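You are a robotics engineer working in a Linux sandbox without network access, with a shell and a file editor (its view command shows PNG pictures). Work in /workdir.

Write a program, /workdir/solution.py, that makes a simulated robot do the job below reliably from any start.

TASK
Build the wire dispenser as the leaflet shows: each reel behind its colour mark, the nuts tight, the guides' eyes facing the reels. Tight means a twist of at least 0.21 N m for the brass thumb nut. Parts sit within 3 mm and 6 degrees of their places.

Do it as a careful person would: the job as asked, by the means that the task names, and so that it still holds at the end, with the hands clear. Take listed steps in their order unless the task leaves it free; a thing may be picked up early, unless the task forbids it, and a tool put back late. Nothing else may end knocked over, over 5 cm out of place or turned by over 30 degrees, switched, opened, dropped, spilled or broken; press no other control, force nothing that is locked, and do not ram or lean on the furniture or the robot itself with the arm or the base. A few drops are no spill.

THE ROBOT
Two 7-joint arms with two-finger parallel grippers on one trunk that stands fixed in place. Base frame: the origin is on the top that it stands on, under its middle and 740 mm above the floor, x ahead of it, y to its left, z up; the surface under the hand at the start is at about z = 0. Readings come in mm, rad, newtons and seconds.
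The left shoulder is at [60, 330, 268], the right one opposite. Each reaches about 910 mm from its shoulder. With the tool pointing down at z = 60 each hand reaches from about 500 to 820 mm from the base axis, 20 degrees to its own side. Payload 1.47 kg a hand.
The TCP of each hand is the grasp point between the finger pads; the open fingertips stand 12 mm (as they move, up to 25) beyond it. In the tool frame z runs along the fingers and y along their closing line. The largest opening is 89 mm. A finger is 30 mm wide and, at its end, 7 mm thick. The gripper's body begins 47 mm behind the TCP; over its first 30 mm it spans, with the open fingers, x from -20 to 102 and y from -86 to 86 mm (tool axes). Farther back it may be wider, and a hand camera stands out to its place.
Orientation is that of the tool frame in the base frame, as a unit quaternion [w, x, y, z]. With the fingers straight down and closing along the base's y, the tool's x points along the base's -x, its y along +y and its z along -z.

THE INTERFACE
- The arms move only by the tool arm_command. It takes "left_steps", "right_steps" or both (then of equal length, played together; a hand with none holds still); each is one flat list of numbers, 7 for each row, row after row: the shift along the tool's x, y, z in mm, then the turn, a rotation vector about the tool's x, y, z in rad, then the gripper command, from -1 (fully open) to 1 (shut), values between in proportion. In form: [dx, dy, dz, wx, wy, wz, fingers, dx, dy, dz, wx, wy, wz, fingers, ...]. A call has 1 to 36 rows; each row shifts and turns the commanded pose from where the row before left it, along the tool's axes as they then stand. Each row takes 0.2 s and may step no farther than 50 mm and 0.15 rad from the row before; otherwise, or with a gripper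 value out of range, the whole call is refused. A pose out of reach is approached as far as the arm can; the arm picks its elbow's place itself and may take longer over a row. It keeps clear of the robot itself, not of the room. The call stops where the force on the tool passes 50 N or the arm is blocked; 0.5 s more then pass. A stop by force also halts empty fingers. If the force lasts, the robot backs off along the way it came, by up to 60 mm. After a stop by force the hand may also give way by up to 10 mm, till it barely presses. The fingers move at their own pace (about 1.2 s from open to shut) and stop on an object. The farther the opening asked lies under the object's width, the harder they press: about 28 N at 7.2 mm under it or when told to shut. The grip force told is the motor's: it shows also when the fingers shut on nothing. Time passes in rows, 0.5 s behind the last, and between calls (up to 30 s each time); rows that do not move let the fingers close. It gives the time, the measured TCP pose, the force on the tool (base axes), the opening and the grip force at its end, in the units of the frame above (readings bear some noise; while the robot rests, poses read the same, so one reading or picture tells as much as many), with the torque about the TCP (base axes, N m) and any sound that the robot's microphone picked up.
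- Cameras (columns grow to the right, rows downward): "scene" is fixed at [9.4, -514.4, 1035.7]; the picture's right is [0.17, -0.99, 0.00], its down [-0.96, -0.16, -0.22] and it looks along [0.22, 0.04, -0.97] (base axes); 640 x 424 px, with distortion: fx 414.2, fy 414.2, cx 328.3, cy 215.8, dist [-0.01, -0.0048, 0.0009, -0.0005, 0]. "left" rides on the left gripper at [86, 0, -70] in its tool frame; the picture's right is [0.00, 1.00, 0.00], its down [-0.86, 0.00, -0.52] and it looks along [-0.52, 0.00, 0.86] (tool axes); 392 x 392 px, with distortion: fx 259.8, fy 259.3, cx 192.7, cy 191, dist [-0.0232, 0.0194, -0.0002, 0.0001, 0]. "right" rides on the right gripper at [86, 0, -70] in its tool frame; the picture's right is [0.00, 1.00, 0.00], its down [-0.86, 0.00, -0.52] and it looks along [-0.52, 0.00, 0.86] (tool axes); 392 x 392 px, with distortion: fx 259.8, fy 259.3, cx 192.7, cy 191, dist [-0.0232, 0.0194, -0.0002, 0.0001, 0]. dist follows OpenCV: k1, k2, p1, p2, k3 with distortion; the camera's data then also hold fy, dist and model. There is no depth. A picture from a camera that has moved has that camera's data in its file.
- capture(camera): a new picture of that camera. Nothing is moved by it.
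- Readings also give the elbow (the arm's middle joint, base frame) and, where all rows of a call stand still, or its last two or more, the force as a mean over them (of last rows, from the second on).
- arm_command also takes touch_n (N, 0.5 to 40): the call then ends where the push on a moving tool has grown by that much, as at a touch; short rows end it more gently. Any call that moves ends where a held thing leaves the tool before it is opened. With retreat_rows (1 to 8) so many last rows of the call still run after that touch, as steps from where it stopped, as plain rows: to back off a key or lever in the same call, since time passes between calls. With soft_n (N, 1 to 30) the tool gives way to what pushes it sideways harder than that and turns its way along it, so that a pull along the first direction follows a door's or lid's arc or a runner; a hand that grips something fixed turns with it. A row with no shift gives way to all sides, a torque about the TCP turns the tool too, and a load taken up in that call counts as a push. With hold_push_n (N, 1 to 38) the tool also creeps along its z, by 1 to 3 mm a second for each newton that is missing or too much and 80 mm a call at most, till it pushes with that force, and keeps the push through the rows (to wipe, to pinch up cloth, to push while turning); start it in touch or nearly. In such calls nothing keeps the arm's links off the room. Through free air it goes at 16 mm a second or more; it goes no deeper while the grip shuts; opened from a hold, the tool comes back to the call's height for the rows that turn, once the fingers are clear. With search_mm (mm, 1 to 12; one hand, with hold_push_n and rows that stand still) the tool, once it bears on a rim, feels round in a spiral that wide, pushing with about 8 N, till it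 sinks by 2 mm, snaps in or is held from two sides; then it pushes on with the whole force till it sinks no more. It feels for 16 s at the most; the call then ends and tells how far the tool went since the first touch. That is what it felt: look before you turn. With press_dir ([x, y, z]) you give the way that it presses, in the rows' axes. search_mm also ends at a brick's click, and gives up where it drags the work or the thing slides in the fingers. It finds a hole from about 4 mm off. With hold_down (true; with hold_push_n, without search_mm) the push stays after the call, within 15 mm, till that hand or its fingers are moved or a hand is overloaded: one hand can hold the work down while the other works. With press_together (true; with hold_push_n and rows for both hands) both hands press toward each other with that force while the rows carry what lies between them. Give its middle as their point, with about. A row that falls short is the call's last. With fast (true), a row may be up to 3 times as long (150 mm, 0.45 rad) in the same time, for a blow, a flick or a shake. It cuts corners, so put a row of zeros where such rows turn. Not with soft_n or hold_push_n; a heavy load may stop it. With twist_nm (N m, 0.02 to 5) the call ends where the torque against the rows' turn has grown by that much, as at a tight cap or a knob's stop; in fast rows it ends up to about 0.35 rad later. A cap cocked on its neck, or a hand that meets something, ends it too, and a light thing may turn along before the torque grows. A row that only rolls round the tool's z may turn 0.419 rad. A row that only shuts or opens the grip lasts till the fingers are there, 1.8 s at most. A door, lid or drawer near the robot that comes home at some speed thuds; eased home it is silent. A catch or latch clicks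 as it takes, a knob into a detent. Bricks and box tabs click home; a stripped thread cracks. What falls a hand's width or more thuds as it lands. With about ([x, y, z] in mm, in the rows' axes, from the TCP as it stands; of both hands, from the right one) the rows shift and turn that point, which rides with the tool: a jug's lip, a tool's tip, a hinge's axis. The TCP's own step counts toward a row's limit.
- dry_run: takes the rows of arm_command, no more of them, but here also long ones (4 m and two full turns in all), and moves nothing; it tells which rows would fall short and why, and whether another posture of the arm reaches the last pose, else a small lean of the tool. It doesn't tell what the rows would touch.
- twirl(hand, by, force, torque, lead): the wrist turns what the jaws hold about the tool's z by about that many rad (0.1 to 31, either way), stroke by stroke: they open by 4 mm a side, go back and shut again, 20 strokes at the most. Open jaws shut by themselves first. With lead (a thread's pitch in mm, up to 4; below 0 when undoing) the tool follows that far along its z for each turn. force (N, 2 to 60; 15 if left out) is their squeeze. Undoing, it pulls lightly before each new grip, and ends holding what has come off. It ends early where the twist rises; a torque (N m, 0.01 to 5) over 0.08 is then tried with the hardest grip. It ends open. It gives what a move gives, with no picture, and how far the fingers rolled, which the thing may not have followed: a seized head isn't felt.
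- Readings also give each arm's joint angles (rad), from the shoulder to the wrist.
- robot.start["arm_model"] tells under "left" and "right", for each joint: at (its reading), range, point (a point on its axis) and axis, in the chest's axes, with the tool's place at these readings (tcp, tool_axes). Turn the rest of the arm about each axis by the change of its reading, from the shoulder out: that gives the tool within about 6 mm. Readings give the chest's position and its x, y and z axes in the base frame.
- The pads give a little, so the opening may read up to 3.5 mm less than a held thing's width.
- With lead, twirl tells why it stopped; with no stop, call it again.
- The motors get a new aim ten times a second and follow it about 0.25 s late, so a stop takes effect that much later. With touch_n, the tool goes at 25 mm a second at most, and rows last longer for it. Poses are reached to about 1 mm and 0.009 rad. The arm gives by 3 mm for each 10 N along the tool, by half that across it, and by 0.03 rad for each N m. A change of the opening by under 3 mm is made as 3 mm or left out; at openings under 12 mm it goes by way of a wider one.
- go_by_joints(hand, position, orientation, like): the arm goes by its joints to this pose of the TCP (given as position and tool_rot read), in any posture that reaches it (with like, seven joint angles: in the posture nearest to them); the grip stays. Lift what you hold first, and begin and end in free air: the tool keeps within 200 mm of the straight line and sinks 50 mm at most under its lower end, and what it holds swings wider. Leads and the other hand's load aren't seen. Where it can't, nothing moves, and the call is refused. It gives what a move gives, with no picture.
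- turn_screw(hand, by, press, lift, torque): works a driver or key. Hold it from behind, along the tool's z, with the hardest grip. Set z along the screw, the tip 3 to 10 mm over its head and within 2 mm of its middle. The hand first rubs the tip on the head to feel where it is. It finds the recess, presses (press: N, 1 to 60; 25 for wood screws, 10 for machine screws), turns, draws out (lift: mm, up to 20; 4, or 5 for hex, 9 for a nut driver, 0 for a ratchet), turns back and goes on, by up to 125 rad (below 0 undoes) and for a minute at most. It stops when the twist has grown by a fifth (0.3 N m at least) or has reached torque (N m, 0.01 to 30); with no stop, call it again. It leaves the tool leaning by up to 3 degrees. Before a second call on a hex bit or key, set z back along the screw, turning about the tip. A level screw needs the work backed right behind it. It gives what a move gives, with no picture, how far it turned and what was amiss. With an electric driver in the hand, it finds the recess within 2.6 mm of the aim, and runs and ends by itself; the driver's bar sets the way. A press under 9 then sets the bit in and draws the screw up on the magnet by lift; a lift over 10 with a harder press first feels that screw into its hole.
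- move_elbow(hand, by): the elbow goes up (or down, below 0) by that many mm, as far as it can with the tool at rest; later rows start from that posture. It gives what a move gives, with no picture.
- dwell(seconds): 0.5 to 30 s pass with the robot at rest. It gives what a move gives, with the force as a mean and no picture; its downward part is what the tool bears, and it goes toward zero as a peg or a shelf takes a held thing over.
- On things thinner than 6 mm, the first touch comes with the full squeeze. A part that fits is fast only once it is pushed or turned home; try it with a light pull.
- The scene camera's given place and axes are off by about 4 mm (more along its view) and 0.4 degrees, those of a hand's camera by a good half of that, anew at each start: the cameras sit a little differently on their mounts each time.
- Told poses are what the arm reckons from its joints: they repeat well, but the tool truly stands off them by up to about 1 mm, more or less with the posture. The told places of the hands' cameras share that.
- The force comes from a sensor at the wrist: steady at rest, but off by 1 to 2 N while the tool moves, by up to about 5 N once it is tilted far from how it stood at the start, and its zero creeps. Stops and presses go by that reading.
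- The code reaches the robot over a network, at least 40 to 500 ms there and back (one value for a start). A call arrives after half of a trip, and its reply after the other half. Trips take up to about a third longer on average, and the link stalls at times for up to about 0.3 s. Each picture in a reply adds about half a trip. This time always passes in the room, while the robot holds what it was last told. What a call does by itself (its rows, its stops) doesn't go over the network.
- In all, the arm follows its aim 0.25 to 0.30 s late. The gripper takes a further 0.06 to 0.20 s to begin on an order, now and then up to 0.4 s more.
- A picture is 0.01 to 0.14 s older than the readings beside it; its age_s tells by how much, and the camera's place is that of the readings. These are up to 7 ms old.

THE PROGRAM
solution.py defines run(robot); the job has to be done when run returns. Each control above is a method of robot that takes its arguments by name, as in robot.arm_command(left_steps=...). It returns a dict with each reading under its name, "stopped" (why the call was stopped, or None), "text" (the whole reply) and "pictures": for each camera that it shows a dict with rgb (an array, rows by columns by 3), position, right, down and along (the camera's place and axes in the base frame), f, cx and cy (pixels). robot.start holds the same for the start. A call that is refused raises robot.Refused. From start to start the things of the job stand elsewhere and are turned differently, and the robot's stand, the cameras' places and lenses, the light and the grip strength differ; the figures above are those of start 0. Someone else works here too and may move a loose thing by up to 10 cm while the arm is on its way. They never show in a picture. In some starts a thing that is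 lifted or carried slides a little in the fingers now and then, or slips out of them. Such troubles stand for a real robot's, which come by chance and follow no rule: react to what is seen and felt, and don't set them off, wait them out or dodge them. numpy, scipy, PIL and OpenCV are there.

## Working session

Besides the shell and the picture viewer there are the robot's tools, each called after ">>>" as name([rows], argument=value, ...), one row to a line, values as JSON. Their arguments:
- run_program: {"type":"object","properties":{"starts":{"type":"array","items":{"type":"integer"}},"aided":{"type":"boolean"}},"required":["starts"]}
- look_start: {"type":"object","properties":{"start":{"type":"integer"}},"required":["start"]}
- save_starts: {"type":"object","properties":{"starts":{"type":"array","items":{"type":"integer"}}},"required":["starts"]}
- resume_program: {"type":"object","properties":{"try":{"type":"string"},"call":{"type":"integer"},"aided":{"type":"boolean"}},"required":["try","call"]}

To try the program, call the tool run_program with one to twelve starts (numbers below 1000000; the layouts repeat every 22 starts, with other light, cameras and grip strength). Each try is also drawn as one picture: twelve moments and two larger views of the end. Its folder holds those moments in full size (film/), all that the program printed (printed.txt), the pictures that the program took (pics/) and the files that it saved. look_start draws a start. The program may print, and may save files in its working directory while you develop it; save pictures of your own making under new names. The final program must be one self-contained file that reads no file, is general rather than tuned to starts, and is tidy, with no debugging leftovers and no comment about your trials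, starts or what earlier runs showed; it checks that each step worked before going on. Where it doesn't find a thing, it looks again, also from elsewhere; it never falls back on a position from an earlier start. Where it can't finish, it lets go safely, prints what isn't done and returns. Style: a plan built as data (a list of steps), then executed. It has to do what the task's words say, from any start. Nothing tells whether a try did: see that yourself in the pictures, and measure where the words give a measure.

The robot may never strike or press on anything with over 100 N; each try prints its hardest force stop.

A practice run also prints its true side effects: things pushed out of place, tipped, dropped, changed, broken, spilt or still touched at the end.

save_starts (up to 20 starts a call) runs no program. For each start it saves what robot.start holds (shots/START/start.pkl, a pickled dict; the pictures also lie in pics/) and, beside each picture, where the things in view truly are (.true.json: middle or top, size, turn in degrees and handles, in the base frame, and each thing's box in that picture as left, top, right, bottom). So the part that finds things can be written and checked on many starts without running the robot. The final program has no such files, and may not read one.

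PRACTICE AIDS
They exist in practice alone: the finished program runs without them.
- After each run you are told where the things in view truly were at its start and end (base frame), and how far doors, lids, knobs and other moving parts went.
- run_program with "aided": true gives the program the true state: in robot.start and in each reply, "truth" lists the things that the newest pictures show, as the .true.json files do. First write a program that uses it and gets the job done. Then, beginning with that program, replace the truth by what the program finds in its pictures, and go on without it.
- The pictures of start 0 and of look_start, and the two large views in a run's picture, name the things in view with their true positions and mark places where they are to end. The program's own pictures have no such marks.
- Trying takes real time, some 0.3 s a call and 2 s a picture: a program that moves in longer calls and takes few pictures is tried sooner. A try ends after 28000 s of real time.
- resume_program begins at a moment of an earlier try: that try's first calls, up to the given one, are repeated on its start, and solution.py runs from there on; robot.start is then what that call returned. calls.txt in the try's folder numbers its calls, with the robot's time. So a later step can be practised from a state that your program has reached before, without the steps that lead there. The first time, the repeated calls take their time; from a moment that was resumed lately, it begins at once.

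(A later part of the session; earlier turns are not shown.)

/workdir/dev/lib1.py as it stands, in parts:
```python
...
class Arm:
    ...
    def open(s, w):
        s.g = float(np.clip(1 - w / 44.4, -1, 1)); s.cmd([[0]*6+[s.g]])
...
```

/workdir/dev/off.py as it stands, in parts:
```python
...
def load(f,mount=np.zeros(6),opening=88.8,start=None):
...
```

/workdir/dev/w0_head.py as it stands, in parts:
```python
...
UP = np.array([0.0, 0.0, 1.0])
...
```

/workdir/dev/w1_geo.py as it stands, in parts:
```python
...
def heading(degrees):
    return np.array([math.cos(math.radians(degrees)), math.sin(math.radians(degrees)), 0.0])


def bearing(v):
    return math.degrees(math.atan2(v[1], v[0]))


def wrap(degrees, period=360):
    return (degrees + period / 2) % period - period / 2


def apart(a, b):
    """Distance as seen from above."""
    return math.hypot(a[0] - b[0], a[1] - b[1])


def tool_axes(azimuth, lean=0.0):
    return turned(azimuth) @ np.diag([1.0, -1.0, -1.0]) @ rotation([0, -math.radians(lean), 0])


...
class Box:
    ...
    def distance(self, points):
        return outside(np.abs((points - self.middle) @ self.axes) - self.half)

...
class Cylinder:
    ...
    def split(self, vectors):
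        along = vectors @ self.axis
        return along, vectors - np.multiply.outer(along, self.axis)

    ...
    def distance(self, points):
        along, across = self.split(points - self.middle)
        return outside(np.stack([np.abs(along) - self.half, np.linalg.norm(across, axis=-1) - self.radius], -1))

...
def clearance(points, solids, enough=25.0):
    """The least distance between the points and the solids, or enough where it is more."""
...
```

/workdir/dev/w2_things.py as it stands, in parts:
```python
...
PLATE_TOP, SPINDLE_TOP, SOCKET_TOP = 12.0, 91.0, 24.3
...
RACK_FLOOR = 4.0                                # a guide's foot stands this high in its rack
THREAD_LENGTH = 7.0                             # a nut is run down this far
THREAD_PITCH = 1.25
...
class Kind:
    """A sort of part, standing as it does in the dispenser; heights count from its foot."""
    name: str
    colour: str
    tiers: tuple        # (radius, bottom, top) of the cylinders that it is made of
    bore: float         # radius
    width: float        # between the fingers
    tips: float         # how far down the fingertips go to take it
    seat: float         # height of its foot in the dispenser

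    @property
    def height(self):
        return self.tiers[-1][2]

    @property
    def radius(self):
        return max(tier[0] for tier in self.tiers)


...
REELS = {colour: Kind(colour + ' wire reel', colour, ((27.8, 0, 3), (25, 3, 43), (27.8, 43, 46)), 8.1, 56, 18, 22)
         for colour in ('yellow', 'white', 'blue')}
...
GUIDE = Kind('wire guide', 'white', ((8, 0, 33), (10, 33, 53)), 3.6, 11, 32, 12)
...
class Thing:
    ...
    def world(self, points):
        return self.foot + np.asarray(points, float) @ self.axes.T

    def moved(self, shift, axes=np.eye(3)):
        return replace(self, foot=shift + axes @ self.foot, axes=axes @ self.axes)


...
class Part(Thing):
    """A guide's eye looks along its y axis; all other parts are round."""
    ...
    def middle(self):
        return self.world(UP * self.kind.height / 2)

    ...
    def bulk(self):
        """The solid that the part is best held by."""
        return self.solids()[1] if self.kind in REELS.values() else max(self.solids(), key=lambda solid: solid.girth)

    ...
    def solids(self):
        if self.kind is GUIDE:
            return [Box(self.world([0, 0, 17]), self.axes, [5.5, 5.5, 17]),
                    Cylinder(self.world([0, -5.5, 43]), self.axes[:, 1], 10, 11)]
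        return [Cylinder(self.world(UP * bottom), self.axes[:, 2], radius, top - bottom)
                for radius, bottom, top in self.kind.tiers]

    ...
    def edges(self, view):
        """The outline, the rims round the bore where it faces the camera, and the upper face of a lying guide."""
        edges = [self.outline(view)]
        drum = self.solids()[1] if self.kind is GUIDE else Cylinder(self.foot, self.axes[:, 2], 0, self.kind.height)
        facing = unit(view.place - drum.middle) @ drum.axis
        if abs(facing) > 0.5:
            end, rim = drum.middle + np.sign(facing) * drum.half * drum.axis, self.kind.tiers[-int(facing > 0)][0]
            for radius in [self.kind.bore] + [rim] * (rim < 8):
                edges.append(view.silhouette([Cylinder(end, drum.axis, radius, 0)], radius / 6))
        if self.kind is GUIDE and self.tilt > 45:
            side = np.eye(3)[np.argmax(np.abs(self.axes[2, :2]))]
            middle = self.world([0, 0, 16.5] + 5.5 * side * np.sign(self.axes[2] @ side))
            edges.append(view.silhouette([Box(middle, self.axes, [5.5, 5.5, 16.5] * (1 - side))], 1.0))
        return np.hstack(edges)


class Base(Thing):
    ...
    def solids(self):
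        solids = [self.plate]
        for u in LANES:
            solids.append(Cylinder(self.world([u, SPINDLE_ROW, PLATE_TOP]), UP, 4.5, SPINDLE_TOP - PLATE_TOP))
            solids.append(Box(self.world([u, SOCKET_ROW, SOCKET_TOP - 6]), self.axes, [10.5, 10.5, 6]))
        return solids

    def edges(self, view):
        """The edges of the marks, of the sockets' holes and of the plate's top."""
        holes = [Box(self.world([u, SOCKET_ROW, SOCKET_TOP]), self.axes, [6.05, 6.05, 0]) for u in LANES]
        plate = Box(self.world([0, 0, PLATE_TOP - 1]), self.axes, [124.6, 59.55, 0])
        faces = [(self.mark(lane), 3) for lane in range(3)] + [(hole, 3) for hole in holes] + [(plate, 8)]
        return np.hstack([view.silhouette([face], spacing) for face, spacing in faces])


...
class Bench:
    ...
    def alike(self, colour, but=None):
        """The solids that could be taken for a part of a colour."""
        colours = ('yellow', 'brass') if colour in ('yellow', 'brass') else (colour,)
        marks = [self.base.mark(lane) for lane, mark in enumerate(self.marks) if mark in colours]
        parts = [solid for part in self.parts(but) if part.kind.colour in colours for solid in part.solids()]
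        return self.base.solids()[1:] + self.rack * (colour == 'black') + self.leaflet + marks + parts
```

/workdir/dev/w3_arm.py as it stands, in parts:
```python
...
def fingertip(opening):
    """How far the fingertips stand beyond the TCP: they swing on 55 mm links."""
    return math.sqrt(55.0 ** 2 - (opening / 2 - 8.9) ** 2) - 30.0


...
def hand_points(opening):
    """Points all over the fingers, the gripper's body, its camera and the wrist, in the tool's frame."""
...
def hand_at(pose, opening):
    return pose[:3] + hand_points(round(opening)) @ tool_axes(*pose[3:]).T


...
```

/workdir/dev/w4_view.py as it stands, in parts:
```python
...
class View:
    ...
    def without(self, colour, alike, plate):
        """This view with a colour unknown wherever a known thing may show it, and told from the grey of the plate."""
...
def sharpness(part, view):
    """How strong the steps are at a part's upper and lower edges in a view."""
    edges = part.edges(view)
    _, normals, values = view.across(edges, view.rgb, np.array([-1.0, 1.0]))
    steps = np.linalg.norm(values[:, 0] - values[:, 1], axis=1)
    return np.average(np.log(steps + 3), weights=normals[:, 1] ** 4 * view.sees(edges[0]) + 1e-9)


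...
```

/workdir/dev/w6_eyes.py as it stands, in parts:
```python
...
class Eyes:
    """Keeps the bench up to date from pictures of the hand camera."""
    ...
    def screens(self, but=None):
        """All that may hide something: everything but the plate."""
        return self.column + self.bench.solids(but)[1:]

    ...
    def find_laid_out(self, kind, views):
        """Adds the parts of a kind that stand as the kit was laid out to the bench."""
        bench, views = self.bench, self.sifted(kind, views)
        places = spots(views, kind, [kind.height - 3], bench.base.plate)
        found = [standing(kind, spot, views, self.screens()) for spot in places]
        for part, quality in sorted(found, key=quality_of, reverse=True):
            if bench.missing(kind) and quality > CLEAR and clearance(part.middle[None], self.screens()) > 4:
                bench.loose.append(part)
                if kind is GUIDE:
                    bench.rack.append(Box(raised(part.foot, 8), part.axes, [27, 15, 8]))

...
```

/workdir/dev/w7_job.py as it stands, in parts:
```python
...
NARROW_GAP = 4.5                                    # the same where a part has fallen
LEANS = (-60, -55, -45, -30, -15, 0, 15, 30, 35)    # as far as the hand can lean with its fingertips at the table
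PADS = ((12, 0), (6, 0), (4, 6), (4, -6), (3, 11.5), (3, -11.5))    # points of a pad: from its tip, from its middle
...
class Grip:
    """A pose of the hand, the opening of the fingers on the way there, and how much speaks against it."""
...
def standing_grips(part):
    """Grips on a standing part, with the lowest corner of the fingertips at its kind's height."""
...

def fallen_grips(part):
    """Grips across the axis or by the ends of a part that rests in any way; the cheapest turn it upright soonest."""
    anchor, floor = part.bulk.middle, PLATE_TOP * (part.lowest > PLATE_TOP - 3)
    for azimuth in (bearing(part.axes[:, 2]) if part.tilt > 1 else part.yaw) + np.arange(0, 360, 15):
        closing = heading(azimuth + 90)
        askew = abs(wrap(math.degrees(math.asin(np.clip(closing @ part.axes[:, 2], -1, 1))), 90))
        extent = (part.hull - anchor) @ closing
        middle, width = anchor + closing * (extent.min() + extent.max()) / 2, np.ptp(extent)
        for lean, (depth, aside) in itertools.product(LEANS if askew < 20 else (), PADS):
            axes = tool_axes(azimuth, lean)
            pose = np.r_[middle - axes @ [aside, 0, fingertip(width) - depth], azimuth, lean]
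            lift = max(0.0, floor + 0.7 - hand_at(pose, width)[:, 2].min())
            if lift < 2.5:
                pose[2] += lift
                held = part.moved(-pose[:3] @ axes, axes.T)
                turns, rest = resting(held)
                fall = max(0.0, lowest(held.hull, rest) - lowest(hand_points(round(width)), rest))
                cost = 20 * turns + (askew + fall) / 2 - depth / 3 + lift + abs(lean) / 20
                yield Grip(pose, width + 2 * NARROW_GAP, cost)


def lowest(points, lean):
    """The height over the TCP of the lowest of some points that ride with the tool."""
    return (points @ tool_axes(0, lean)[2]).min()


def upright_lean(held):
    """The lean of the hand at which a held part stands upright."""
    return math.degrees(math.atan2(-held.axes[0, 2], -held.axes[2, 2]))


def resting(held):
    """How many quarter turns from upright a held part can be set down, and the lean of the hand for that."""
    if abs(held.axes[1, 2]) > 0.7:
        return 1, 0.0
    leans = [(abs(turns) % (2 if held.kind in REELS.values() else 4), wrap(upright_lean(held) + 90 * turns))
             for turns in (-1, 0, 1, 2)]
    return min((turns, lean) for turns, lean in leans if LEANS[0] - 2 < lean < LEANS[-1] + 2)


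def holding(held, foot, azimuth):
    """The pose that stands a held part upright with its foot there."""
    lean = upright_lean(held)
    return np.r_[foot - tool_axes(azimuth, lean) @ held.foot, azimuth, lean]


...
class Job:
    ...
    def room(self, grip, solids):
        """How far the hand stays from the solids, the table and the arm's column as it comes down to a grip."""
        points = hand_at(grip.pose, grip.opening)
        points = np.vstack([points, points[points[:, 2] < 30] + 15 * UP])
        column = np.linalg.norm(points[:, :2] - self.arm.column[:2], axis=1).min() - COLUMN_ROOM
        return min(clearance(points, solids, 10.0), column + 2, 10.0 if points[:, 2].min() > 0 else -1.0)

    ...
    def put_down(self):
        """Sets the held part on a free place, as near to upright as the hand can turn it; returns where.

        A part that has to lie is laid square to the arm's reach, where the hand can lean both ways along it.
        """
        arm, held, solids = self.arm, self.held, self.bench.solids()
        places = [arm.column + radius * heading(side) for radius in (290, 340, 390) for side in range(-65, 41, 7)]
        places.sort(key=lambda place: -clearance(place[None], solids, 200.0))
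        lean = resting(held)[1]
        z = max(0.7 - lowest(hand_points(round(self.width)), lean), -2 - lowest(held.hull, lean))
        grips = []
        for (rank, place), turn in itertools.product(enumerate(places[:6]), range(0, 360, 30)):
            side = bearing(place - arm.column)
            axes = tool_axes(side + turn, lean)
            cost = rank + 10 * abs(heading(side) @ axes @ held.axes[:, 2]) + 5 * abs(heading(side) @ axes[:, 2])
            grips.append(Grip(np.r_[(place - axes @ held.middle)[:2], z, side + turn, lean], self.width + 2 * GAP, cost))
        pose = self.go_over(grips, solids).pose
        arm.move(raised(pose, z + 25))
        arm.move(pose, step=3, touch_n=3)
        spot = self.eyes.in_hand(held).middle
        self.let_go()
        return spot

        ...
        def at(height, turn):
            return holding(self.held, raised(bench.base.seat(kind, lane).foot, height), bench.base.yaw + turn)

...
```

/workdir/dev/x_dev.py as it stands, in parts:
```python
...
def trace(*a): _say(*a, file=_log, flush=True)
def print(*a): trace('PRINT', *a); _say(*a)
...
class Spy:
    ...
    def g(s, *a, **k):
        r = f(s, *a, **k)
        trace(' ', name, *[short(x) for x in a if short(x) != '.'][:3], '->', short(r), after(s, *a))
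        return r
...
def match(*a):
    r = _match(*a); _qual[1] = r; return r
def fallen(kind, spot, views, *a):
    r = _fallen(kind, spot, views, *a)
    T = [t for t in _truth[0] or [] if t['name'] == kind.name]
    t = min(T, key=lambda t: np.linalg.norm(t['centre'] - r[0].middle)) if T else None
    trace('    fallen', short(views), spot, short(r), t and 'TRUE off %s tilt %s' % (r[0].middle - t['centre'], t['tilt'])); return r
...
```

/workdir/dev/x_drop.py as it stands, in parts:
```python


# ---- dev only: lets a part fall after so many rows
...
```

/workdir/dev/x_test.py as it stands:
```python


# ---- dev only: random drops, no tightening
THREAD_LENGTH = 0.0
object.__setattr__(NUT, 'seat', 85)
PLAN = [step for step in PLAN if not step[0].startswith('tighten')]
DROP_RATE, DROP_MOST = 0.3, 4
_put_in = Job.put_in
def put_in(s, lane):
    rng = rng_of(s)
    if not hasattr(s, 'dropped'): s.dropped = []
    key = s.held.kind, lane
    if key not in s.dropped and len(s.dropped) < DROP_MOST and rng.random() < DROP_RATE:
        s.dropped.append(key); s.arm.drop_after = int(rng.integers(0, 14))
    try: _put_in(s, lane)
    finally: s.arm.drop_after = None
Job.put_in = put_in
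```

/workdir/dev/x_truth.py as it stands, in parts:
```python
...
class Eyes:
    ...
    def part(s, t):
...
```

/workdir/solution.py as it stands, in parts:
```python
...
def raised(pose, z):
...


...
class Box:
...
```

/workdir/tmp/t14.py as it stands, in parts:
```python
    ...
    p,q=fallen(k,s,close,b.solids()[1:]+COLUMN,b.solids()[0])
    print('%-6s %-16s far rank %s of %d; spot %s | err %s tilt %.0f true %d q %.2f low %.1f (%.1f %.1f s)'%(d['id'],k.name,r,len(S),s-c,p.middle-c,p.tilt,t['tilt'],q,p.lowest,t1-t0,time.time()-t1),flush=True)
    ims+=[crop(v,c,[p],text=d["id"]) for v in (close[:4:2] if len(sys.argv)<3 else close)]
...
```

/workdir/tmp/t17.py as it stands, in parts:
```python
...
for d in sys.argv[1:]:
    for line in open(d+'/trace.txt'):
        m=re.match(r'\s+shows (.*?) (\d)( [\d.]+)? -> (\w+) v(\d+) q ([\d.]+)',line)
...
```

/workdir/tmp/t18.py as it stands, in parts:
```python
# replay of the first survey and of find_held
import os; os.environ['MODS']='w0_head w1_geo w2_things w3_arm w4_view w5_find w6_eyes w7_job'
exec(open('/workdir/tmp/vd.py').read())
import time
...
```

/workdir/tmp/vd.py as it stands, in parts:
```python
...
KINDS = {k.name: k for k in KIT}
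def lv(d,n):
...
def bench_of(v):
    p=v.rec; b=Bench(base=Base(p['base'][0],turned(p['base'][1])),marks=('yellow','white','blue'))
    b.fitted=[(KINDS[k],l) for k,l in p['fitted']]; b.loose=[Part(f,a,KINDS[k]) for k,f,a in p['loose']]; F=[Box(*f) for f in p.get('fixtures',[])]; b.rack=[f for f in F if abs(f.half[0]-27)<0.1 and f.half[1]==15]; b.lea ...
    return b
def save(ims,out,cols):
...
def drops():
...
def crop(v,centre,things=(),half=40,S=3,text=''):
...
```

```bash
cd /workdir && cat > tmp/t19.py <<'E'
# replay of find_held
import os; os.environ['MODS']='w0_head w1_geo w2_things w3_arm w4_view w5_find w6_eyes w7_job'
exec(open('/workdir/tmp/vd.py').read())
import collections
res=collections.defaultdict(list)
for d in sys.argv[1:]:
    for line in open(d+'/trace.txt'):
        m=re.match(r'\s+find_held <(.*?) \[(.*?)\] tilt (\d+).*> v(\d+) -> (\w+)',line)
        if m:
            k=KINDS[m[1]]; v=lv(d,int(m[4])); foot=v.tcp+v.tool@np.array(m[2].replace('-',' -').split(),float)
            p=Part(foot,np.eye(3),k); S=np.arange(-6,16,0.5); sc=np.array([sharpness(p.moved(-UP*s),v) for s in S]); i=sc.argmax()
            res[k.name].append((sc[i],S[i],sc[i]-sc[np.abs(S-S[i])>2.5].max()))
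            if abs(S[i])>2 or sc[i]<2.9: print(d,line.strip(),sc[i],S[i])
np.set_printoptions(precision=2)
for key in sorted(res,key=str): print(key,len(res[key]),'min',np.min(res[key],0),'med',np.median(res[key],0),'max',np.max(res[key],0))
E
python tmp/t19.py runs/020_* runs/021_*
```

```text
runs/020_start22 find_held <brake hub [-0.4  0.0 25.9] tilt 180 yaw -150> v14 -> True 2.7706353794836605 -0.5
runs/020_start29 find_held <brake hub [-0.1  0.0 25.7] tilt 180 yaw -75> v24 -> True 2.6413339083723684 1.0
runs/021_start33 find_held <brake hub [ 0.5  0.0 25.9] tilt 180 yaw -120> v19 -> True 2.8310524352197626 0.0
runs/021_start36 find_held <brake hub [ 0.4  0.0 25.8] tilt 180 yaw -150> v24 -> True 2.5455850734820857 -1.5
runs/021_start37 find_held <brake hub [-0.2  0.0 25.9] tilt 180 yaw -105> v23 -> True 2.8450146070272204 -0.5
runs/021_start38 find_held <brake hub [-0.0  0.0 25.5] tilt 180 yaw -105> v12 -> True 2.826048542704583 0.5
runs/021_start38 find_held <brake hub [-0.0  0.0 25.5] tilt 180 yaw -105> v14 -> True 2.5801766146635243 -0.5
runs/021_start38 find_held <brake hub [-0.8  0.0 25.0] tilt 179 yaw -120> v19 -> True 2.8283698605214025 0.5
runs/021_start38 find_held <brake hub [-0.8  0.0 25.0] tilt 179 yaw -120> v20 -> True 2.780277659471155 1.0
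runs/021_start38 find_held <brake hub [ 0.4  0.0 26.0] tilt 180 yaw -75> v26 -> True 2.8403128542692504 -0.5
runs/021_start40 find_held <brake hub [-0.3  0.0 25.6] tilt 180 yaw -90> v17 -> True 2.8944251630379463 0.0
runs/021_start40 find_held <brake hub [-0.3  0.0 25.6] tilt 180 yaw -90> v18 -> True 2.842301777524229 -0.5
runs/021_start40 find_held <brake hub [-0.3  0.0 25.6] tilt 180 yaw -90> v19 -> True 2.6273907350556223 0.5
runs/021_start41 find_held <brake hub [ 0.5  0.0 25.3] tilt 180 yaw -75> v19 -> True 2.8877914703642067 0.5
runs/021_start47 find_held <brake hub [ 0.3  0.0 25.4] tilt 180 yaw -105> v12 -> True 2.845916685998707 0.0
blue wire reel 10 min [3.37 0.   0.57] med [3.58 0.25 1.08] max [4.03 0.5  1.59]
brake hub 81 min [ 2.55 -1.5   0.13] med [3.08 0.   0.7 ] max [3.61 1.   1.27]
brass thumb nut 30 min [ 3.52 -0.5   0.97] med [3.88 0.   1.45] max [4.6  1.   2.01]
clamp hub 37 min [ 3.46 -1.    0.8 ] med [3.8  0.   1.35] max [4.31 1.5  1.93]
white wire reel 12 min [ 3.3  -1.    0.62] med [3.74 0.   1.28] max [4.22 0.5  1.67]
yellow wire reel 14 min [ 3.53 -0.5   1.1 ] med [3.7  0.25 1.35] max [4.03 1.   1.54]
```

```bash
cd /workdir && grep -n -A12 "def edges" dev_bak_020/w2_things.py | head -16; grep -n -A8 "def sharpness" dev_bak_020/w4_view.py; grep -n -A10 "def find_held" dev_bak_020/w6_eyes.py
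```

```text
92:    def edges(self, view):
93-        """The outline, and the rim of the bore where an end faces the camera."""
94-        edges = [self.outline(view)]
95-        facing = unit(view.place - self.middle) @ self.axes[:, 2]
96-        if self.kind.bore and abs(facing) > 0.5:
97-            end = self.world(UP * self.kind.height * (facing > 0))
98-            edges.append(view.silhouette([Cylinder(end, self.axes[:, 2], self.kind.bore, 0)], 0.7))
99-        return np.hstack(edges)
100-
101-
102-class Base(Thing):
103-    """The dispenser's base: x runs along the row of lanes, y from the sockets to the spindles."""
104-
--
120:    def edges(self, view):
121-        """The edges of the marks, of the sockets' holes and of the plate's top."""
135:def sharpness(part, view):
136-    """How strong the steps are at a part's upper and lower edges in a view."""
137-    edges = part.edges(view)
138-    _, normals, values = view.across(edges, view.rgb, np.array([-1.0, 1.0]))
139-    steps = np.linalg.norm(values[:, 0] - values[:, 1], axis=1)
140-    return np.average(np.log(steps + 3), weights=normals[:, 1] ** 4 * view.sees(edges[0]) + 1e-9)
141-
142-
143-def align(thing, views, solids, spread, reaches, colour=None, mount=None):
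123:    def find_held(self, held, view):
124-        """Corrects how far a round part has slid down in the fingers; False where it lies otherwise."""
125-        part = self.in_hand(held)
126-        score, slide = max((sharpness(part.moved(-UP * slide), view), slide) for slide in np.arange(-6, 16, 0.5))
127-        if abs(slide) > 2:
128-            held.foot = held.foot - slide * UP @ self.arm.axes
129-        return score > 2.6
130-
131-    def shows(self, kind, lane, lift=0.0):
132-        """Whether a fitted part is seen at its place, or lift over it, from here or else from another side."""
133-        def there(view):
```

```bash
cd /workdir && python - <<'E'
s=open('dev/w2_things.py').read()
s=s.replace('''    def edges(self, view):
        """The outline, the rims round the bore where it faces the camera, and the upper face of a lying guide."""''','''    def edges(self, view, boss=True):
        """The outline, the rims of bore and boss where they face the camera, and the upper face of a lying guide."""''')
s=s.replace("[rim] * (rim < 8)","[rim] * (boss and rim < 8)")
open('dev/w2_things.py','w').write(s)
s=open('dev/w4_view.py').read()
s=s.replace("    edges = part.edges(view)\n","    edges = part.edges(view, boss=False)\n")
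open('dev/w4_view.py','w').write(s)
E
python tmp/t19.py runs/020_* runs/021_* | tail -7
cat > tmp/t20.py <<'E'
# grips for the dropped parts of run 021
import os; os.environ['MODS']='w0_head w1_geo w2_things w3_arm w4_view w5_find w6_eyes w7_job'
exec(open('/workdir/tmp/vd.py').read())
import time
class A: column=np.array([60.,-330,0])
J=Job.__new__(Job); J.arm=A
cache=pickle.load(open('tmp/fallen.pkl','rb')) if os.path.exists('tmp/fallen.pkl') else {}
for d in drops():
    k=KINDS[d['kind']]; c=np.array(d['truth']['centre']); v=lv(d['dir'],d['far'][0]); b=bench_of(v); e=Eyes(A,b)
    if d['id'] not in cache:
        close=[lv(d['dir'],n) for n in d['close']]
        p,q=fallen(k,c,[x.without(k.colour,e.column+b.alike(k.colour)+b.junk,b.base.plate) for x in close],e.screens(),b.base.plate); cache[d['id']]=p.foot,p.axes
        pickle.dump(cache,open('tmp/fallen.pkl','wb'))
    p=Part(*cache[d['id']],k); t0=time.time()
    G=list(fallen_grips(p)); t1=time.time(); S=b.solids()
    R=sorted([replace(g,cost=g.cost-r) for g in G if (r:=J.room(g,S))>1.5],key=lambda g:g.cost)
    st=sum(J.room(g,S)>1.5 for g in standing_grips(p)) if p.tilt<1 else '-'
    print('%-6s %-16s'%(d['id'],k.name),p.middle.round(),'tilt %3.0f r %3.0f'%(p.tilt,apart(p.middle,A.column)),'standing',st,len(G),len(R),R and '%s cost %.0f'%(R[0].pose,R[0].cost),'%.0f %.0f s'%(t1-t0,time.time()-t1),flush=True)
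E
timeout 570 python tmp/t20.py
```

```text
runs/021_start38 find_held <brake hub [-0.0  0.0 25.5] tilt 180 yaw -105> v14 -> True 2.7977384015842666 0.0
blue wire reel 10 min [3.37 0.   0.57] med [3.58 0.25 1.08] max [4.03 0.5  1.59]
brake hub 81 min [ 2.68 -0.5   0.38] med [3.45 0.   1.15] max [4.17 1.   1.88]
brass thumb nut 30 min [ 3.52 -0.5   0.97] med [3.88 0.   1.45] max [4.6  1.   2.01]
clamp hub 37 min [ 3.46 -1.    0.8 ] med [3.8  0.   1.35] max [4.31 1.5  1.93]
white wire reel 12 min [ 3.3  -1.    0.62] med [3.74 0.   1.28] max [4.22 0.5  1.67]
yellow wire reel 14 min [ 3.53 -0.5   1.1 ] med [3.7  0.25 1.35] max [4.03 1.   1.54]
30.3   yellow wire reel [ 309. -326.   23.] tilt   0 r 249 standing 57 1272 595 [ 308.9 -325.6   32.7  136.5    0. ] cost -14 0 4 s
30.4   white wire reel  [ 215. -251.   23.] tilt   0 r 174 standing 21 1272 306 [ 214.5 -250.8   32.7   -1.4    0. ] cost -14 0 3 s
30.5   blue wire reel   [  87. -145.   28.] tilt  90 r 187 standing - 648 519 [  91.2 -142.5   36.2   25.9   30. ] cost -12 0 1 s
30.6   clamp hub        [ 227. -403.   23.] tilt 171 r 183 standing - 432 42 [ 216.2 -410.1   40.2   29.2  -60. ] cost 24 0 1 s
30.9   brass thumb nut  [ 216. -454.   18.] tilt 169 r 199 standing - 1080 23 [ 220.1 -450.9   40.9   37.2  -15. ] cost 37 0 2 s
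30.10  brass thumb nut  [ 266. -464.   23.] tilt  35 r 246 standing - 300 37 [ 272.8 -474.8   45.8  120.1    0. ] cost -6 0 1 s
30.12  wire guide       [ 347. -529.    8.] tilt  95 r 349 standing - 180 0 [] 0 0 s
30.14  wire guide       [ 402. -402.    6.] tilt  90 r 349 standing - 180 58 [ 408.4 -394.    26.8  231.3    0. ] cost 9 0 0 s
33.0   yellow wire reel [ 428. -273.   23.] tilt   0 r 372 standing 65 1272 1021 [ 427.7 -272.6   32.7  127.6    0. ] cost -14 0 4 s
33.2   blue wire reel   [ 308. -565.   28.] tilt  90 r 342 standing - 648 240 [ 307.3 -572.3   41.4  -98.5   30. ] cost -8 0 2 s
33.3   clamp hub        [ 210. -484.   24.] tilt  37 r 215 standing - 390 134 [ 207.3 -486.    51.1 -141.3   30. ] cost -10 0 1 s
33.5   clamp hub        [ 366. -706.   12.] tilt  38 r 485 standing - 390 339 [ 363.1 -714.3   35.2 -110.5    0. ] cost -11 0 1 s
33.6   brass thumb nut  [ 267. -653.    7.] tilt 179 r 383 standing - 360 333 [ 268.4 -665.7   26.9   95.5  -60. ] cost 13 0 1 s
33.9   wire guide       [ 343. -459.   17.] tilt  65 r 311 standing - 324 72 [ 352.  -458.2   47.8    6.8   15. ] cost -4 0 1 s
33.11  wire guide       [ 422. -578.    8.] tilt  84 r 439 standing - 330 49 [ 416.1 -577.7   28.3  175.1    0. ] cost 12 0 0 s
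36.1   white wire reel  [ 315. -268.   23.] tilt   0 r 262 standing 68 1272 993 [ 314.7 -267.7   32.7   -2.2    0. ] cost -14 0 4 s
36.2   blue wire reel   [ 274. -492.   45.] tilt  75 r 269 standing - 432 130 [ 274.7 -491.3   63.4 -114.4   15. ] cost -11 0 1 s
36.3   clamp hub        [ 182. -703.    9.] tilt 179 r 392 standing - 360 247 [ 172.2 -710.3   26.8   37.6  -60. ] cost 13 0 1 s
36.6   brass thumb nut  [ 337. -605.    7.] tilt   0 r 390 standing 27 600 212 [ 337.4 -604.9   27.2 -118.1    0. ] cost -12 0 2 s
36.7   brass thumb nut  [ 174. -476.   20.] tilt 176 r 185 standing - 360 86 [ 174.5 -488.7   39.2   91.6  -60. ] cost 21 0 1 s
36.9   wire guide       [ 433. -436.    9.] tilt  84 r 388 standing - 324 2 [ 421.4 -436.1   29.2  183.2    0. ] cost 19 0 1 s
36.10  wire guide       [ 227. -477.   21.] tilt  84 r 223 standing - 336 18 [ 226.4 -482.9   40.4   84.2    0. ] cost 16 0 1 s
36.11  wire guide       [ 426. -587.    6.] tilt  89 r 448 standing - 180 2 [ 415.3 -587.8   26.1  361.5  -60. ] cost 20 0 0 s
37.0   clamp hub        [ 275. -596.    9.] tilt 179 r 342 standing - 360 22 [ 276.6 -606.5   27.8  100.6  -55. ] cost 18 0 1 s
37.2   brass thumb nut  [ 238. -412.   19.] tilt   0 r 196 standing 3 600 4 [ 236.7 -405.7   41.2  101.1    0. ] cost -4 0 2 s
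37.4   brass thumb nut  [ 331. -574.    7.] tilt   0 r 365 standing 7 600 24 [ 331.1 -574.2   27.2  182.     0. ] cost -9 0 2 s
37.5   wire guide       [ 328. -531.    7.] tilt  91 r 334 standing - 180 0 [] 0 0 s
37.6   wire guide       [ 357. -596.   14.] tilt  98 r 399 standing - 336 89 [ 363.7 -623.2   33.4  -75.4    0. ] cost 9 0 1 s
38.1   blue wire reel   [ 379. -303.   23.] tilt   0 r 320 standing 70 1272 1064 [ 379.3 -302.9   32.7   -3.7    0. ] cost -14 0 4 s
38.3   clamp hub        [ 247. -494.   21.] tilt   0 r 249 standing 10 792 40 [ 246.7 -494.    43.5  -96.1    0. ] cost -11 0 2 s
38.5   brass thumb nut  [ 170. -610.    7.] tilt   0 r 301 standing 69 600 527 [ 170.1 -610.1   27.2 -122.3    0. ] cost -12 0 2 s
38.8   wire guide       [ 135. -384.    9.] tilt  83 r  93 standing - 336 1 [ 155.1 -389.1   26.4  347.5   15. ] cost 24 0 1 s
40.1   white wire reel  [ 299. -242.   23.] tilt   0 r 254 standing 71 1272 1041 [ 298.8 -242.3   32.7    0.1    0. ] cost -14 0 4 s
40.2   blue wire reel   [ 326. -490.   30.] tilt  17 r 310 standing - 1296 88 [ 328.3 -490.1   39.6  176.2  -15. ] cost -13 0 4 s
40.4   clamp hub        [ 318. -785.   12.] tilt  38 r 523 standing - 390 361 [ 310.4 -789.6   35.2 -148.1    0. ] cost -11 0 1 s
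40.5   clamp hub        [ 314. -594.   17.] tilt  90 r 367 standing - 540 96 [ 317.8 -597.3   40.8  308.1   30. ] cost 6 0 1 s
40.6   brass thumb nut  [ 245. -481.   26.] tilt 143 r 239 standing - 330 78 [ 252.2 -476.7   48.4  209.7  -45. ] cost 19 0 1 s
40.7   brass thumb nut  [ 271. -416.   27.] tilt  66 r 227 standing - 246 41 [ 269.4 -411.8   51.3  -72.2   15. ] cost -1 0 1 s
40.8   brass thumb nut  [ 188. -492.   27.] tilt  90 r 206 standing - 480 139 [ 178.1 -502.8   47.6   47.8  -60. ] cost -4 0 1 s
41.0   brass thumb nut  [ 110. -699.    7.] tilt   0 r 372 standing 72 600 600 [ 110.4 -698.9   27.2   -0.2    0. ] cost -12 0 2 s
41.2   brass thumb nut  [ 277. -613.    7.] tilt 179 r 356 standing - 360 180 [ 264.3 -616.3   26.9  375.4  -60. ] cost 13 0 1 s
41.3   wire guide       [ 245. -363.   21.] tilt  84 r 188 standing - 336 0 [] 0 1 s
41.4   wire guide       [ 509. -626.    7.] tilt  90 r 538 standing - 180 53 [ 498.3 -614.4   31.4  313.2   30. ] cost 11 0 0 s
41.5   wire guide       [ 323. -512.   13.] tilt  75 r 320 standing - 360 22 [ 318.7 -512.6   38.9   11.9    0. ] cost 16 0 1 s
```

```bash
cd /workdir && cat > tmp/t21.py <<'E'
import os; os.environ['MODS']='w0_head w1_geo w2_things w3_arm w4_view w5_find w6_eyes w7_job'
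exec(open('/workdir/tmp/vd.py').read())
cache=pickle.load(open('tmp/fallen.pkl','rb')); ims=[]
for d in drops():
    if d['id'] in sys.argv[1:]:
        p=Part(*cache[d['id']],KINDS[d['kind']])
        ims+=[crop(lv(d['dir'],n),p.middle,[p],half=75,S=2,text=d['id']) for n in d['close'][::2]]
save(ims,'tmp/a.png',4)
E
python tmp/t21.py 30.12 37.5 41.3 38.8 36.9 36.11
```

```text
(no output)
```

View /workdir/tmp/a.png

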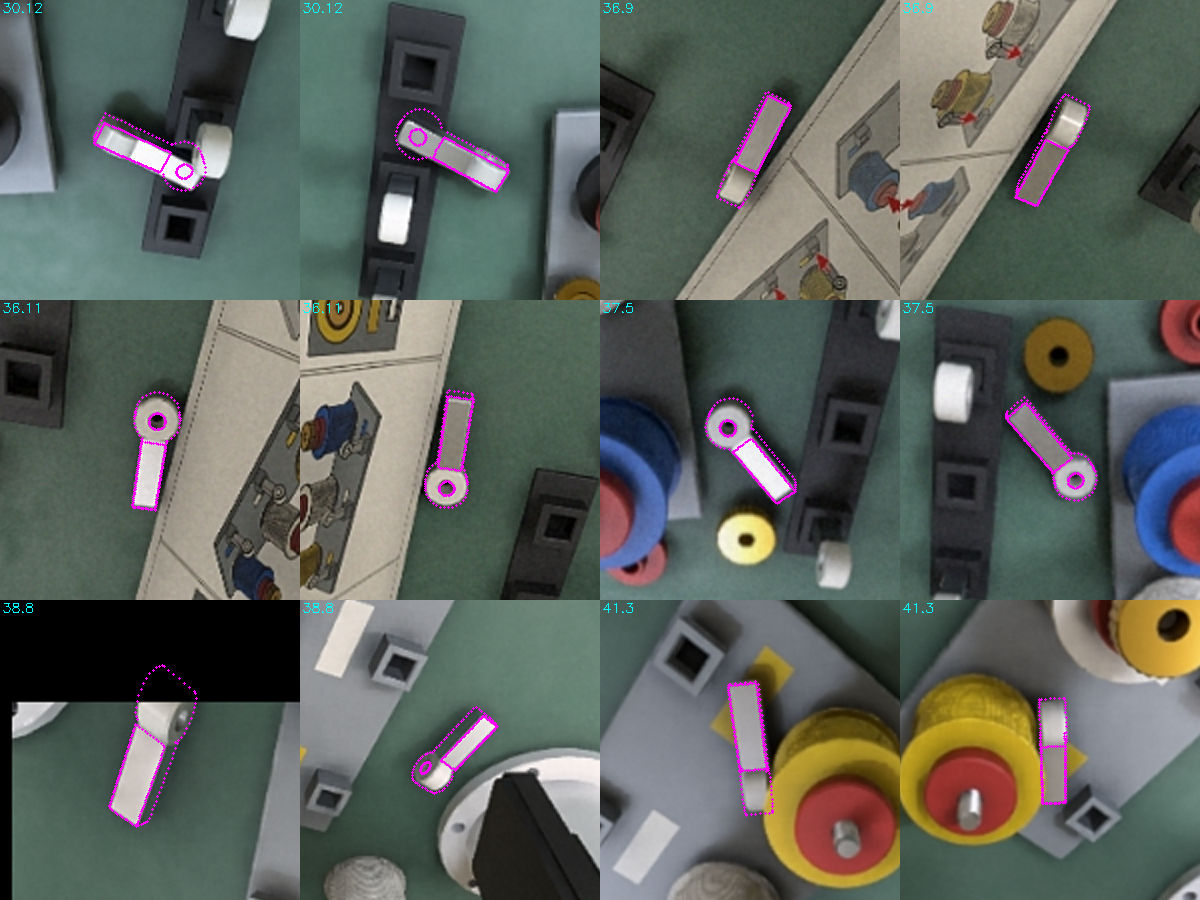

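```bash
cd /workdir && python - <<'E'
s=open('dev/w7_job.py').read()
a=s.index("def fallen_grips(part):"); b=s.index("def lowest(points, lean):")
s=s[:a]+'''def fallen_grips(part):
    """Grips across the axis or by the ends of a part that rests in any way; the cheapest turn it upright soonest."""
    anchors = [part.bulk.middle] + [part.world(UP * z) for z in (22, 8) if part.kind is GUIDE]
    azimuths = (bearing(part.axes[:, 2]) if part.tilt > 1 else part.yaw) + np.arange(0, 360, 15)
    floor = PLATE_TOP * (part.lowest > PLATE_TOP - 3)
    for anchor, azimuth in itertools.product(anchors, azimuths):
        closing = heading(azimuth + 90)
        askew = abs(wrap(math.degrees(math.asin(np.clip(closing @ part.axes[:, 2], -1, 1))), 90))
        extent = (part.hull - anchor) @ closing
        middle, width = anchor + closing * (extent.min() + extent.max()) / 2, np.ptp(extent)
        for lean, (depth, aside) in itertools.product(LEANS if askew < 20 else (), PADS):
            axes = tool_axes(azimuth, lean)
            pose = np.r_[middle - axes @ [aside, 0, fingertip(width) - depth], azimuth, lean]
            lift = max(0.0, floor + 0.7 - hand_at(pose, width)[:, 2].min())
            if lift < 2.5:
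                pose[2] += lift
                cost, _ = resting(part.moved(-pose[:3] @ axes, axes.T), width)
                yield Grip(pose, width + 2 * NARROW_GAP, cost + askew / 2 - depth / 3 + lift + abs(lean) / 20)


'''+s[b:]
a=s.index("def resting(held):"); b=s.index("def holding(held")
s=s[:a]+'''def resting(held, width):
    """The lean of the hand at which a held part is best set down, and before it what speaks against that.

    It counts the quarter turns that are left to upright, and the height that the part is let go at.
    """
    if abs(held.axes[1, 2]) > 0.7:
        return 20.0, 0.0
    ways = []
    for turns in (-1, 0, 1, 2):
        lean = wrap(upright_lean(held) + 90 * turns)
        if LEANS[0] - 2 < lean < LEANS[-1] + 2:
            fall = max(0.0, lowest(held.hull, lean) - lowest(hand_points(round(width)), lean))
            turns = abs(turns) % (2 if held.kind in REELS.values() else 4)
            ways.append((20 * turns + fall * (8 if held.kind is GUIDE and not turns else 0.5), lean))
    return min(ways)


'''+s[b:]
s=s.replace("lean = resting(held)[1]","_, lean = resting(held, self.width)")
open('dev/w7_job.py','w').write(s)
E
timeout 570 python tmp/t20.py | grep guide
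```

```text
30.12  wire guide       [ 347. -529.    8.] tilt  95 r 349 standing - 804 14 [ 324.4 -521.8   33.7  162.9  -15. ] cost 18 0 1 s
30.14  wire guide       [ 402. -402.    6.] tilt  90 r 349 standing - 540 173 [ 408.4 -394.    26.8  231.3    0. ] cost 9 0 1 s
33.9   wire guide       [ 343. -459.   17.] tilt  65 r 311 standing - 708 129 [ 352.  -458.2   47.8    6.8   15. ] cost -4 0 1 s
33.11  wire guide       [ 422. -578.    8.] tilt  84 r 439 standing - 750 104 [ 416.1 -577.7   28.3  175.1    0. ] cost 12 0 1 s
36.9   wire guide       [ 433. -436.    9.] tilt  84 r 388 standing - 756 4 [ 421.4 -436.1   29.2  183.2    0. ] cost 19 0 1 s
36.10  wire guide       [ 227. -477.   21.] tilt  84 r 223 standing - 756 94 [ 211.4 -475.4   41.9   -5.8    0. ] cost 14 0 1 s
36.11  wire guide       [ 426. -587.    6.] tilt  89 r 448 standing - 540 4 [ 415.3 -587.8   26.1  361.5  -60. ] cost 20 0 1 s
37.5   wire guide       [ 328. -531.    7.] tilt  91 r 334 standing - 588 0 [] 0 2 s
37.6   wire guide       [ 357. -596.   14.] tilt  98 r 399 standing - 1272 114 [ 363.7 -623.2   33.4  -75.4    0. ] cost 9 0 3 s
38.8   wire guide       [ 135. -384.    9.] tilt  83 r  93 standing - 816 7 [ 120.9 -412.4   27.5   62.5  -60. ] cost 19 0 1 s
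41.3   wire guide       [ 245. -363.   21.] tilt  84 r 188 standing - 804 0 [] 0 2 s
41.4   wire guide       [ 509. -626.    7.] tilt  90 r 538 standing - 540 186 [ 529.4 -647.6   28.6  313.2    0. ] cost 9 0 1 s
41.5   wire guide       [ 323. -512.   13.] tilt  75 r 320 standing - 744 54 [ 328.3 -510.6   36.2 -168.1  -30. ] cost 13 0 2 s
```

```bash
cd /workdir && cat > tmp/t22.py <<'E'
import os; os.environ['MODS']='w0_head w1_geo w2_things w3_arm w4_view w5_find w6_eyes w7_job'
exec(open('/workdir/tmp/vd.py').read())
class A: column=np.array([60.,-330,0])
J=Job.__new__(Job); J.arm=A
cache=pickle.load(open('tmp/fallen.pkl','rb'))
for d in drops():
    if d['id'] not in sys.argv[1:]: continue
    k=KINDS[d['kind']]; v=lv(d['dir'],d['far'][0]); b=bench_of(v); p=Part(*cache[d['id']],k); S=b.solids()
    for less in (0,4):
        G=[replace(g,opening=g.opening-less) for g in fallen_grips(p)]
        R=sorted([(J.room(g,S),g) for g in G],key=lambda x:-x[0])
        for r,g in R[:3]:
            P=hand_at(g.pose,g.opening); s=min(S,key=lambda s:clearance(P,[s]))
            i=s.distance(P).argmin()
            print(d['id'],less,'%.1f'%r,g.pose,'%.0f'%g.opening,type(s).__name__,s.middle,hand_points(round(g.opening))[i])
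E
python tmp/t22.py 37.5 41.3 36.9 38.8 37.2
```

```text
36.9 0 4.0 [ 417.1 -432.1   25.5  168.2    0. ] 63 Box [ 508.  -534.1  131.7] [-16.   39.   20.1]
36.9 0 3.5 [ 416.9 -436.3   26.2  183.2   15. ] 62 Box [ 508.  -534.1  131.7] [-16.  -38.5  20.4]
36.9 0 2.9 [ 421.4 -436.1   29.2  183.2    0. ] 62 Box [ 508.  -534.1  131.7] [-16.  -38.5  20.4]
36.9 4 3.9 [ 417.1 -432.1   25.5  168.2    0. ] 59 Box [ 508.  -534.1  131.7] [-16.  37.  21.]
36.9 4 3.1 [ 416.9 -436.3   26.2  183.2   15. ] 58 Box [ 508.  -534.1  131.7] [-16.  -36.5  21.2]
36.9 4 2.7 [ 421.4 -436.1   29.2  183.2    0. ] 58 Box [ 508.  -534.1  131.7] [-16.  -36.5  21.2]
37.2 0 2.8 [ 236.7 -405.7   41.2  101.1    0. ] 39 Cylinder [ 230.1 -365.6   23.5] [16.  19.5 18. ]
37.2 0 2.8 [ 236.7 -405.7   41.2  281.1    0. ] 39 Cylinder [ 230.1 -365.6   23.5] [-16.  -19.5  18. ]
37.2 0 1.8 [ 237.8 -411.6   39.2  101.1    0. ] 39 Cylinder [ 249.9 -451.4   66.5] [-16.   19.5 -26. ]
37.2 4 1.7 [ 236.7 -405.7   41.2  101.1    0. ] 35 Cylinder [ 230.1 -365.6   23.5] [16.  17.5 18.3]
37.2 4 1.7 [ 236.7 -405.7   41.2  281.1    0. ] 35 Cylinder [ 230.1 -365.6   23.5] [-16.  -17.5  18.3]
37.2 4 0.8 [ 237.8 -411.6   39.2  101.1    0. ] 35 Cylinder [ 249.9 -451.4   66.5] [-16.   17.5 -25.7]
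37.5 0 -0.7 [ 327.  -529.1   30.9  151.6  -15. ] 36 Box [ 222.3 -457.8    5.5] [ 10.7 -25.5  24.2]
37.5 0 -0.7 [ 327.  -529.1   30.9  331.6   15. ] 36 Box [ 222.3 -457.8    5.5] [-10.7  25.5  24.2]
37.5 0 -1.3 [ 326.9 -529.9   31.1  136.6  -15. ] 30 Box [ 368.  -510.2    8. ] [-16.   29.   12.7]
37.5 4 -0.6 [ 332.7 -532.2   31.5  151.6  -30. ] 32 Box [ 368.  -510.2    8. ] [-16.   30.   12.5]
37.5 4 -0.6 [ 332.7 -532.2   31.5  331.6   30. ] 32 Box [ 368.  -510.2    8. ] [ 16.  -30.   12.5]
37.5 4 -1.0 [ 326.9 -529.9   31.1  136.6  -15. ] 26 Box [ 368.  -510.2    8. ] [-16.   27.   12.8]
38.8 0 4.1 [ 155.1 -389.1   26.4  347.5   15. ] 63 Box [ 200.1 -352.5   18.3] [ 16.  -45.5  -2.9]
38.8 0 3.7 [ 138.4 -387.5   28.7  317.5   30. ] 63 Cylinder [ 256.4 -452.8   17. ] [110. -16. -60.]
38.8 0 2.7 [ 120.9 -412.4   27.5   62.5  -60. ] 20 Box [ 228.9 -447.6    5.5] [-16.  60. -35.]
38.8 4 4.6 [ 120.9 -412.4   27.5   62.5  -60. ] 16 Box [ 228.9 -447.6    5.5] [-16.  58. -35.]
38.8 4 4.1 [ 128.7 -414.6   27.5   77.5  -60. ] 29 Box [ 183.7 -439.    18.3] [-16.   44.5 -20.3]
38.8 4 4.1 [ 155.1 -389.1   26.4  347.5   15. ] 59 Box [ 200.1 -352.5   18.3] [ 16.  -43.5  -2. ]
41.3 0 -1.8 [ 258.9 -355.7   41.2   24.6    0. ] 63 Cylinder [ 279.7 -350.    51.5] [ 22.4   5.9 -47. ]
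41.3 0 -1.8 [ 258.9 -355.7   41.2  204.6    0. ] 63 Cylinder [ 279.7 -350.    51.5] [-22.4  -5.9 -47. ]
41.3 0 -1.9 [ 230.3 -352.1   37.7  -35.4    0. ] 34 Cylinder [ 279.7 -350.    45. ] [ 16.  -31.  -20.6]
41.3 4 -1.8 [ 258.9 -355.7   41.2   24.6    0. ] 59 Cylinder [ 279.7 -350.    51.5] [ 22.4   5.9 -47. ]
41.3 4 -1.8 [ 258.9 -355.7   41.2  204.6    0. ] 59 Cylinder [ 279.7 -350.    51.5] [-22.4  -5.9 -47. ]
41.3 4 -1.9 [ 230.3 -352.1   37.7  -35.4    0. ] 30 Cylinder [ 279.7 -350.    45. ] [ 16.  -29.  -20.3]
```

```bash
cd /workdir && python - <<'E'
s=open('dev/w6_eyes.py').read()
s=s.replace("bench.rack.append(Box(raised(part.foot, 8), part.axes, [27, 15, 8]))","bench.rack += [Box(raised(part.foot, half[2]), part.axes, half) for half in RACK_BLOCKS]")
open('dev/w6_eyes.py','w').write(s)
s=open('dev/w2_things.py').read()
s=s.replace("THREAD_LENGTH = 7.0 ","RACK_BLOCKS = ((28, 15.5, 2), (10.5, 10.5, 8))  # half sizes of the rack's bar and socket at each guide\nTHREAD_LENGTH = 7.0 ")
open('dev/w2_things.py','w').write(s)
s=open('tmp/vd.py').read()
s=s.replace("b.rack=[f for f in F if abs(f.half[0]-27)<0.1 and f.half[1]==15]","b.marks=p.get('marks',b.marks); b.rack=[f for f in F if (f.half[0],f.half[1]) in ((27,15),(28,15.5),(10.5,10.5))]")
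open('tmp/vd.py','w').write(s)
E
dev/build.sh x_dev.py x_drop.py x_test.py && python -m pyflakes solution.py
```

```text
python3.13: No module named pyflakes
```

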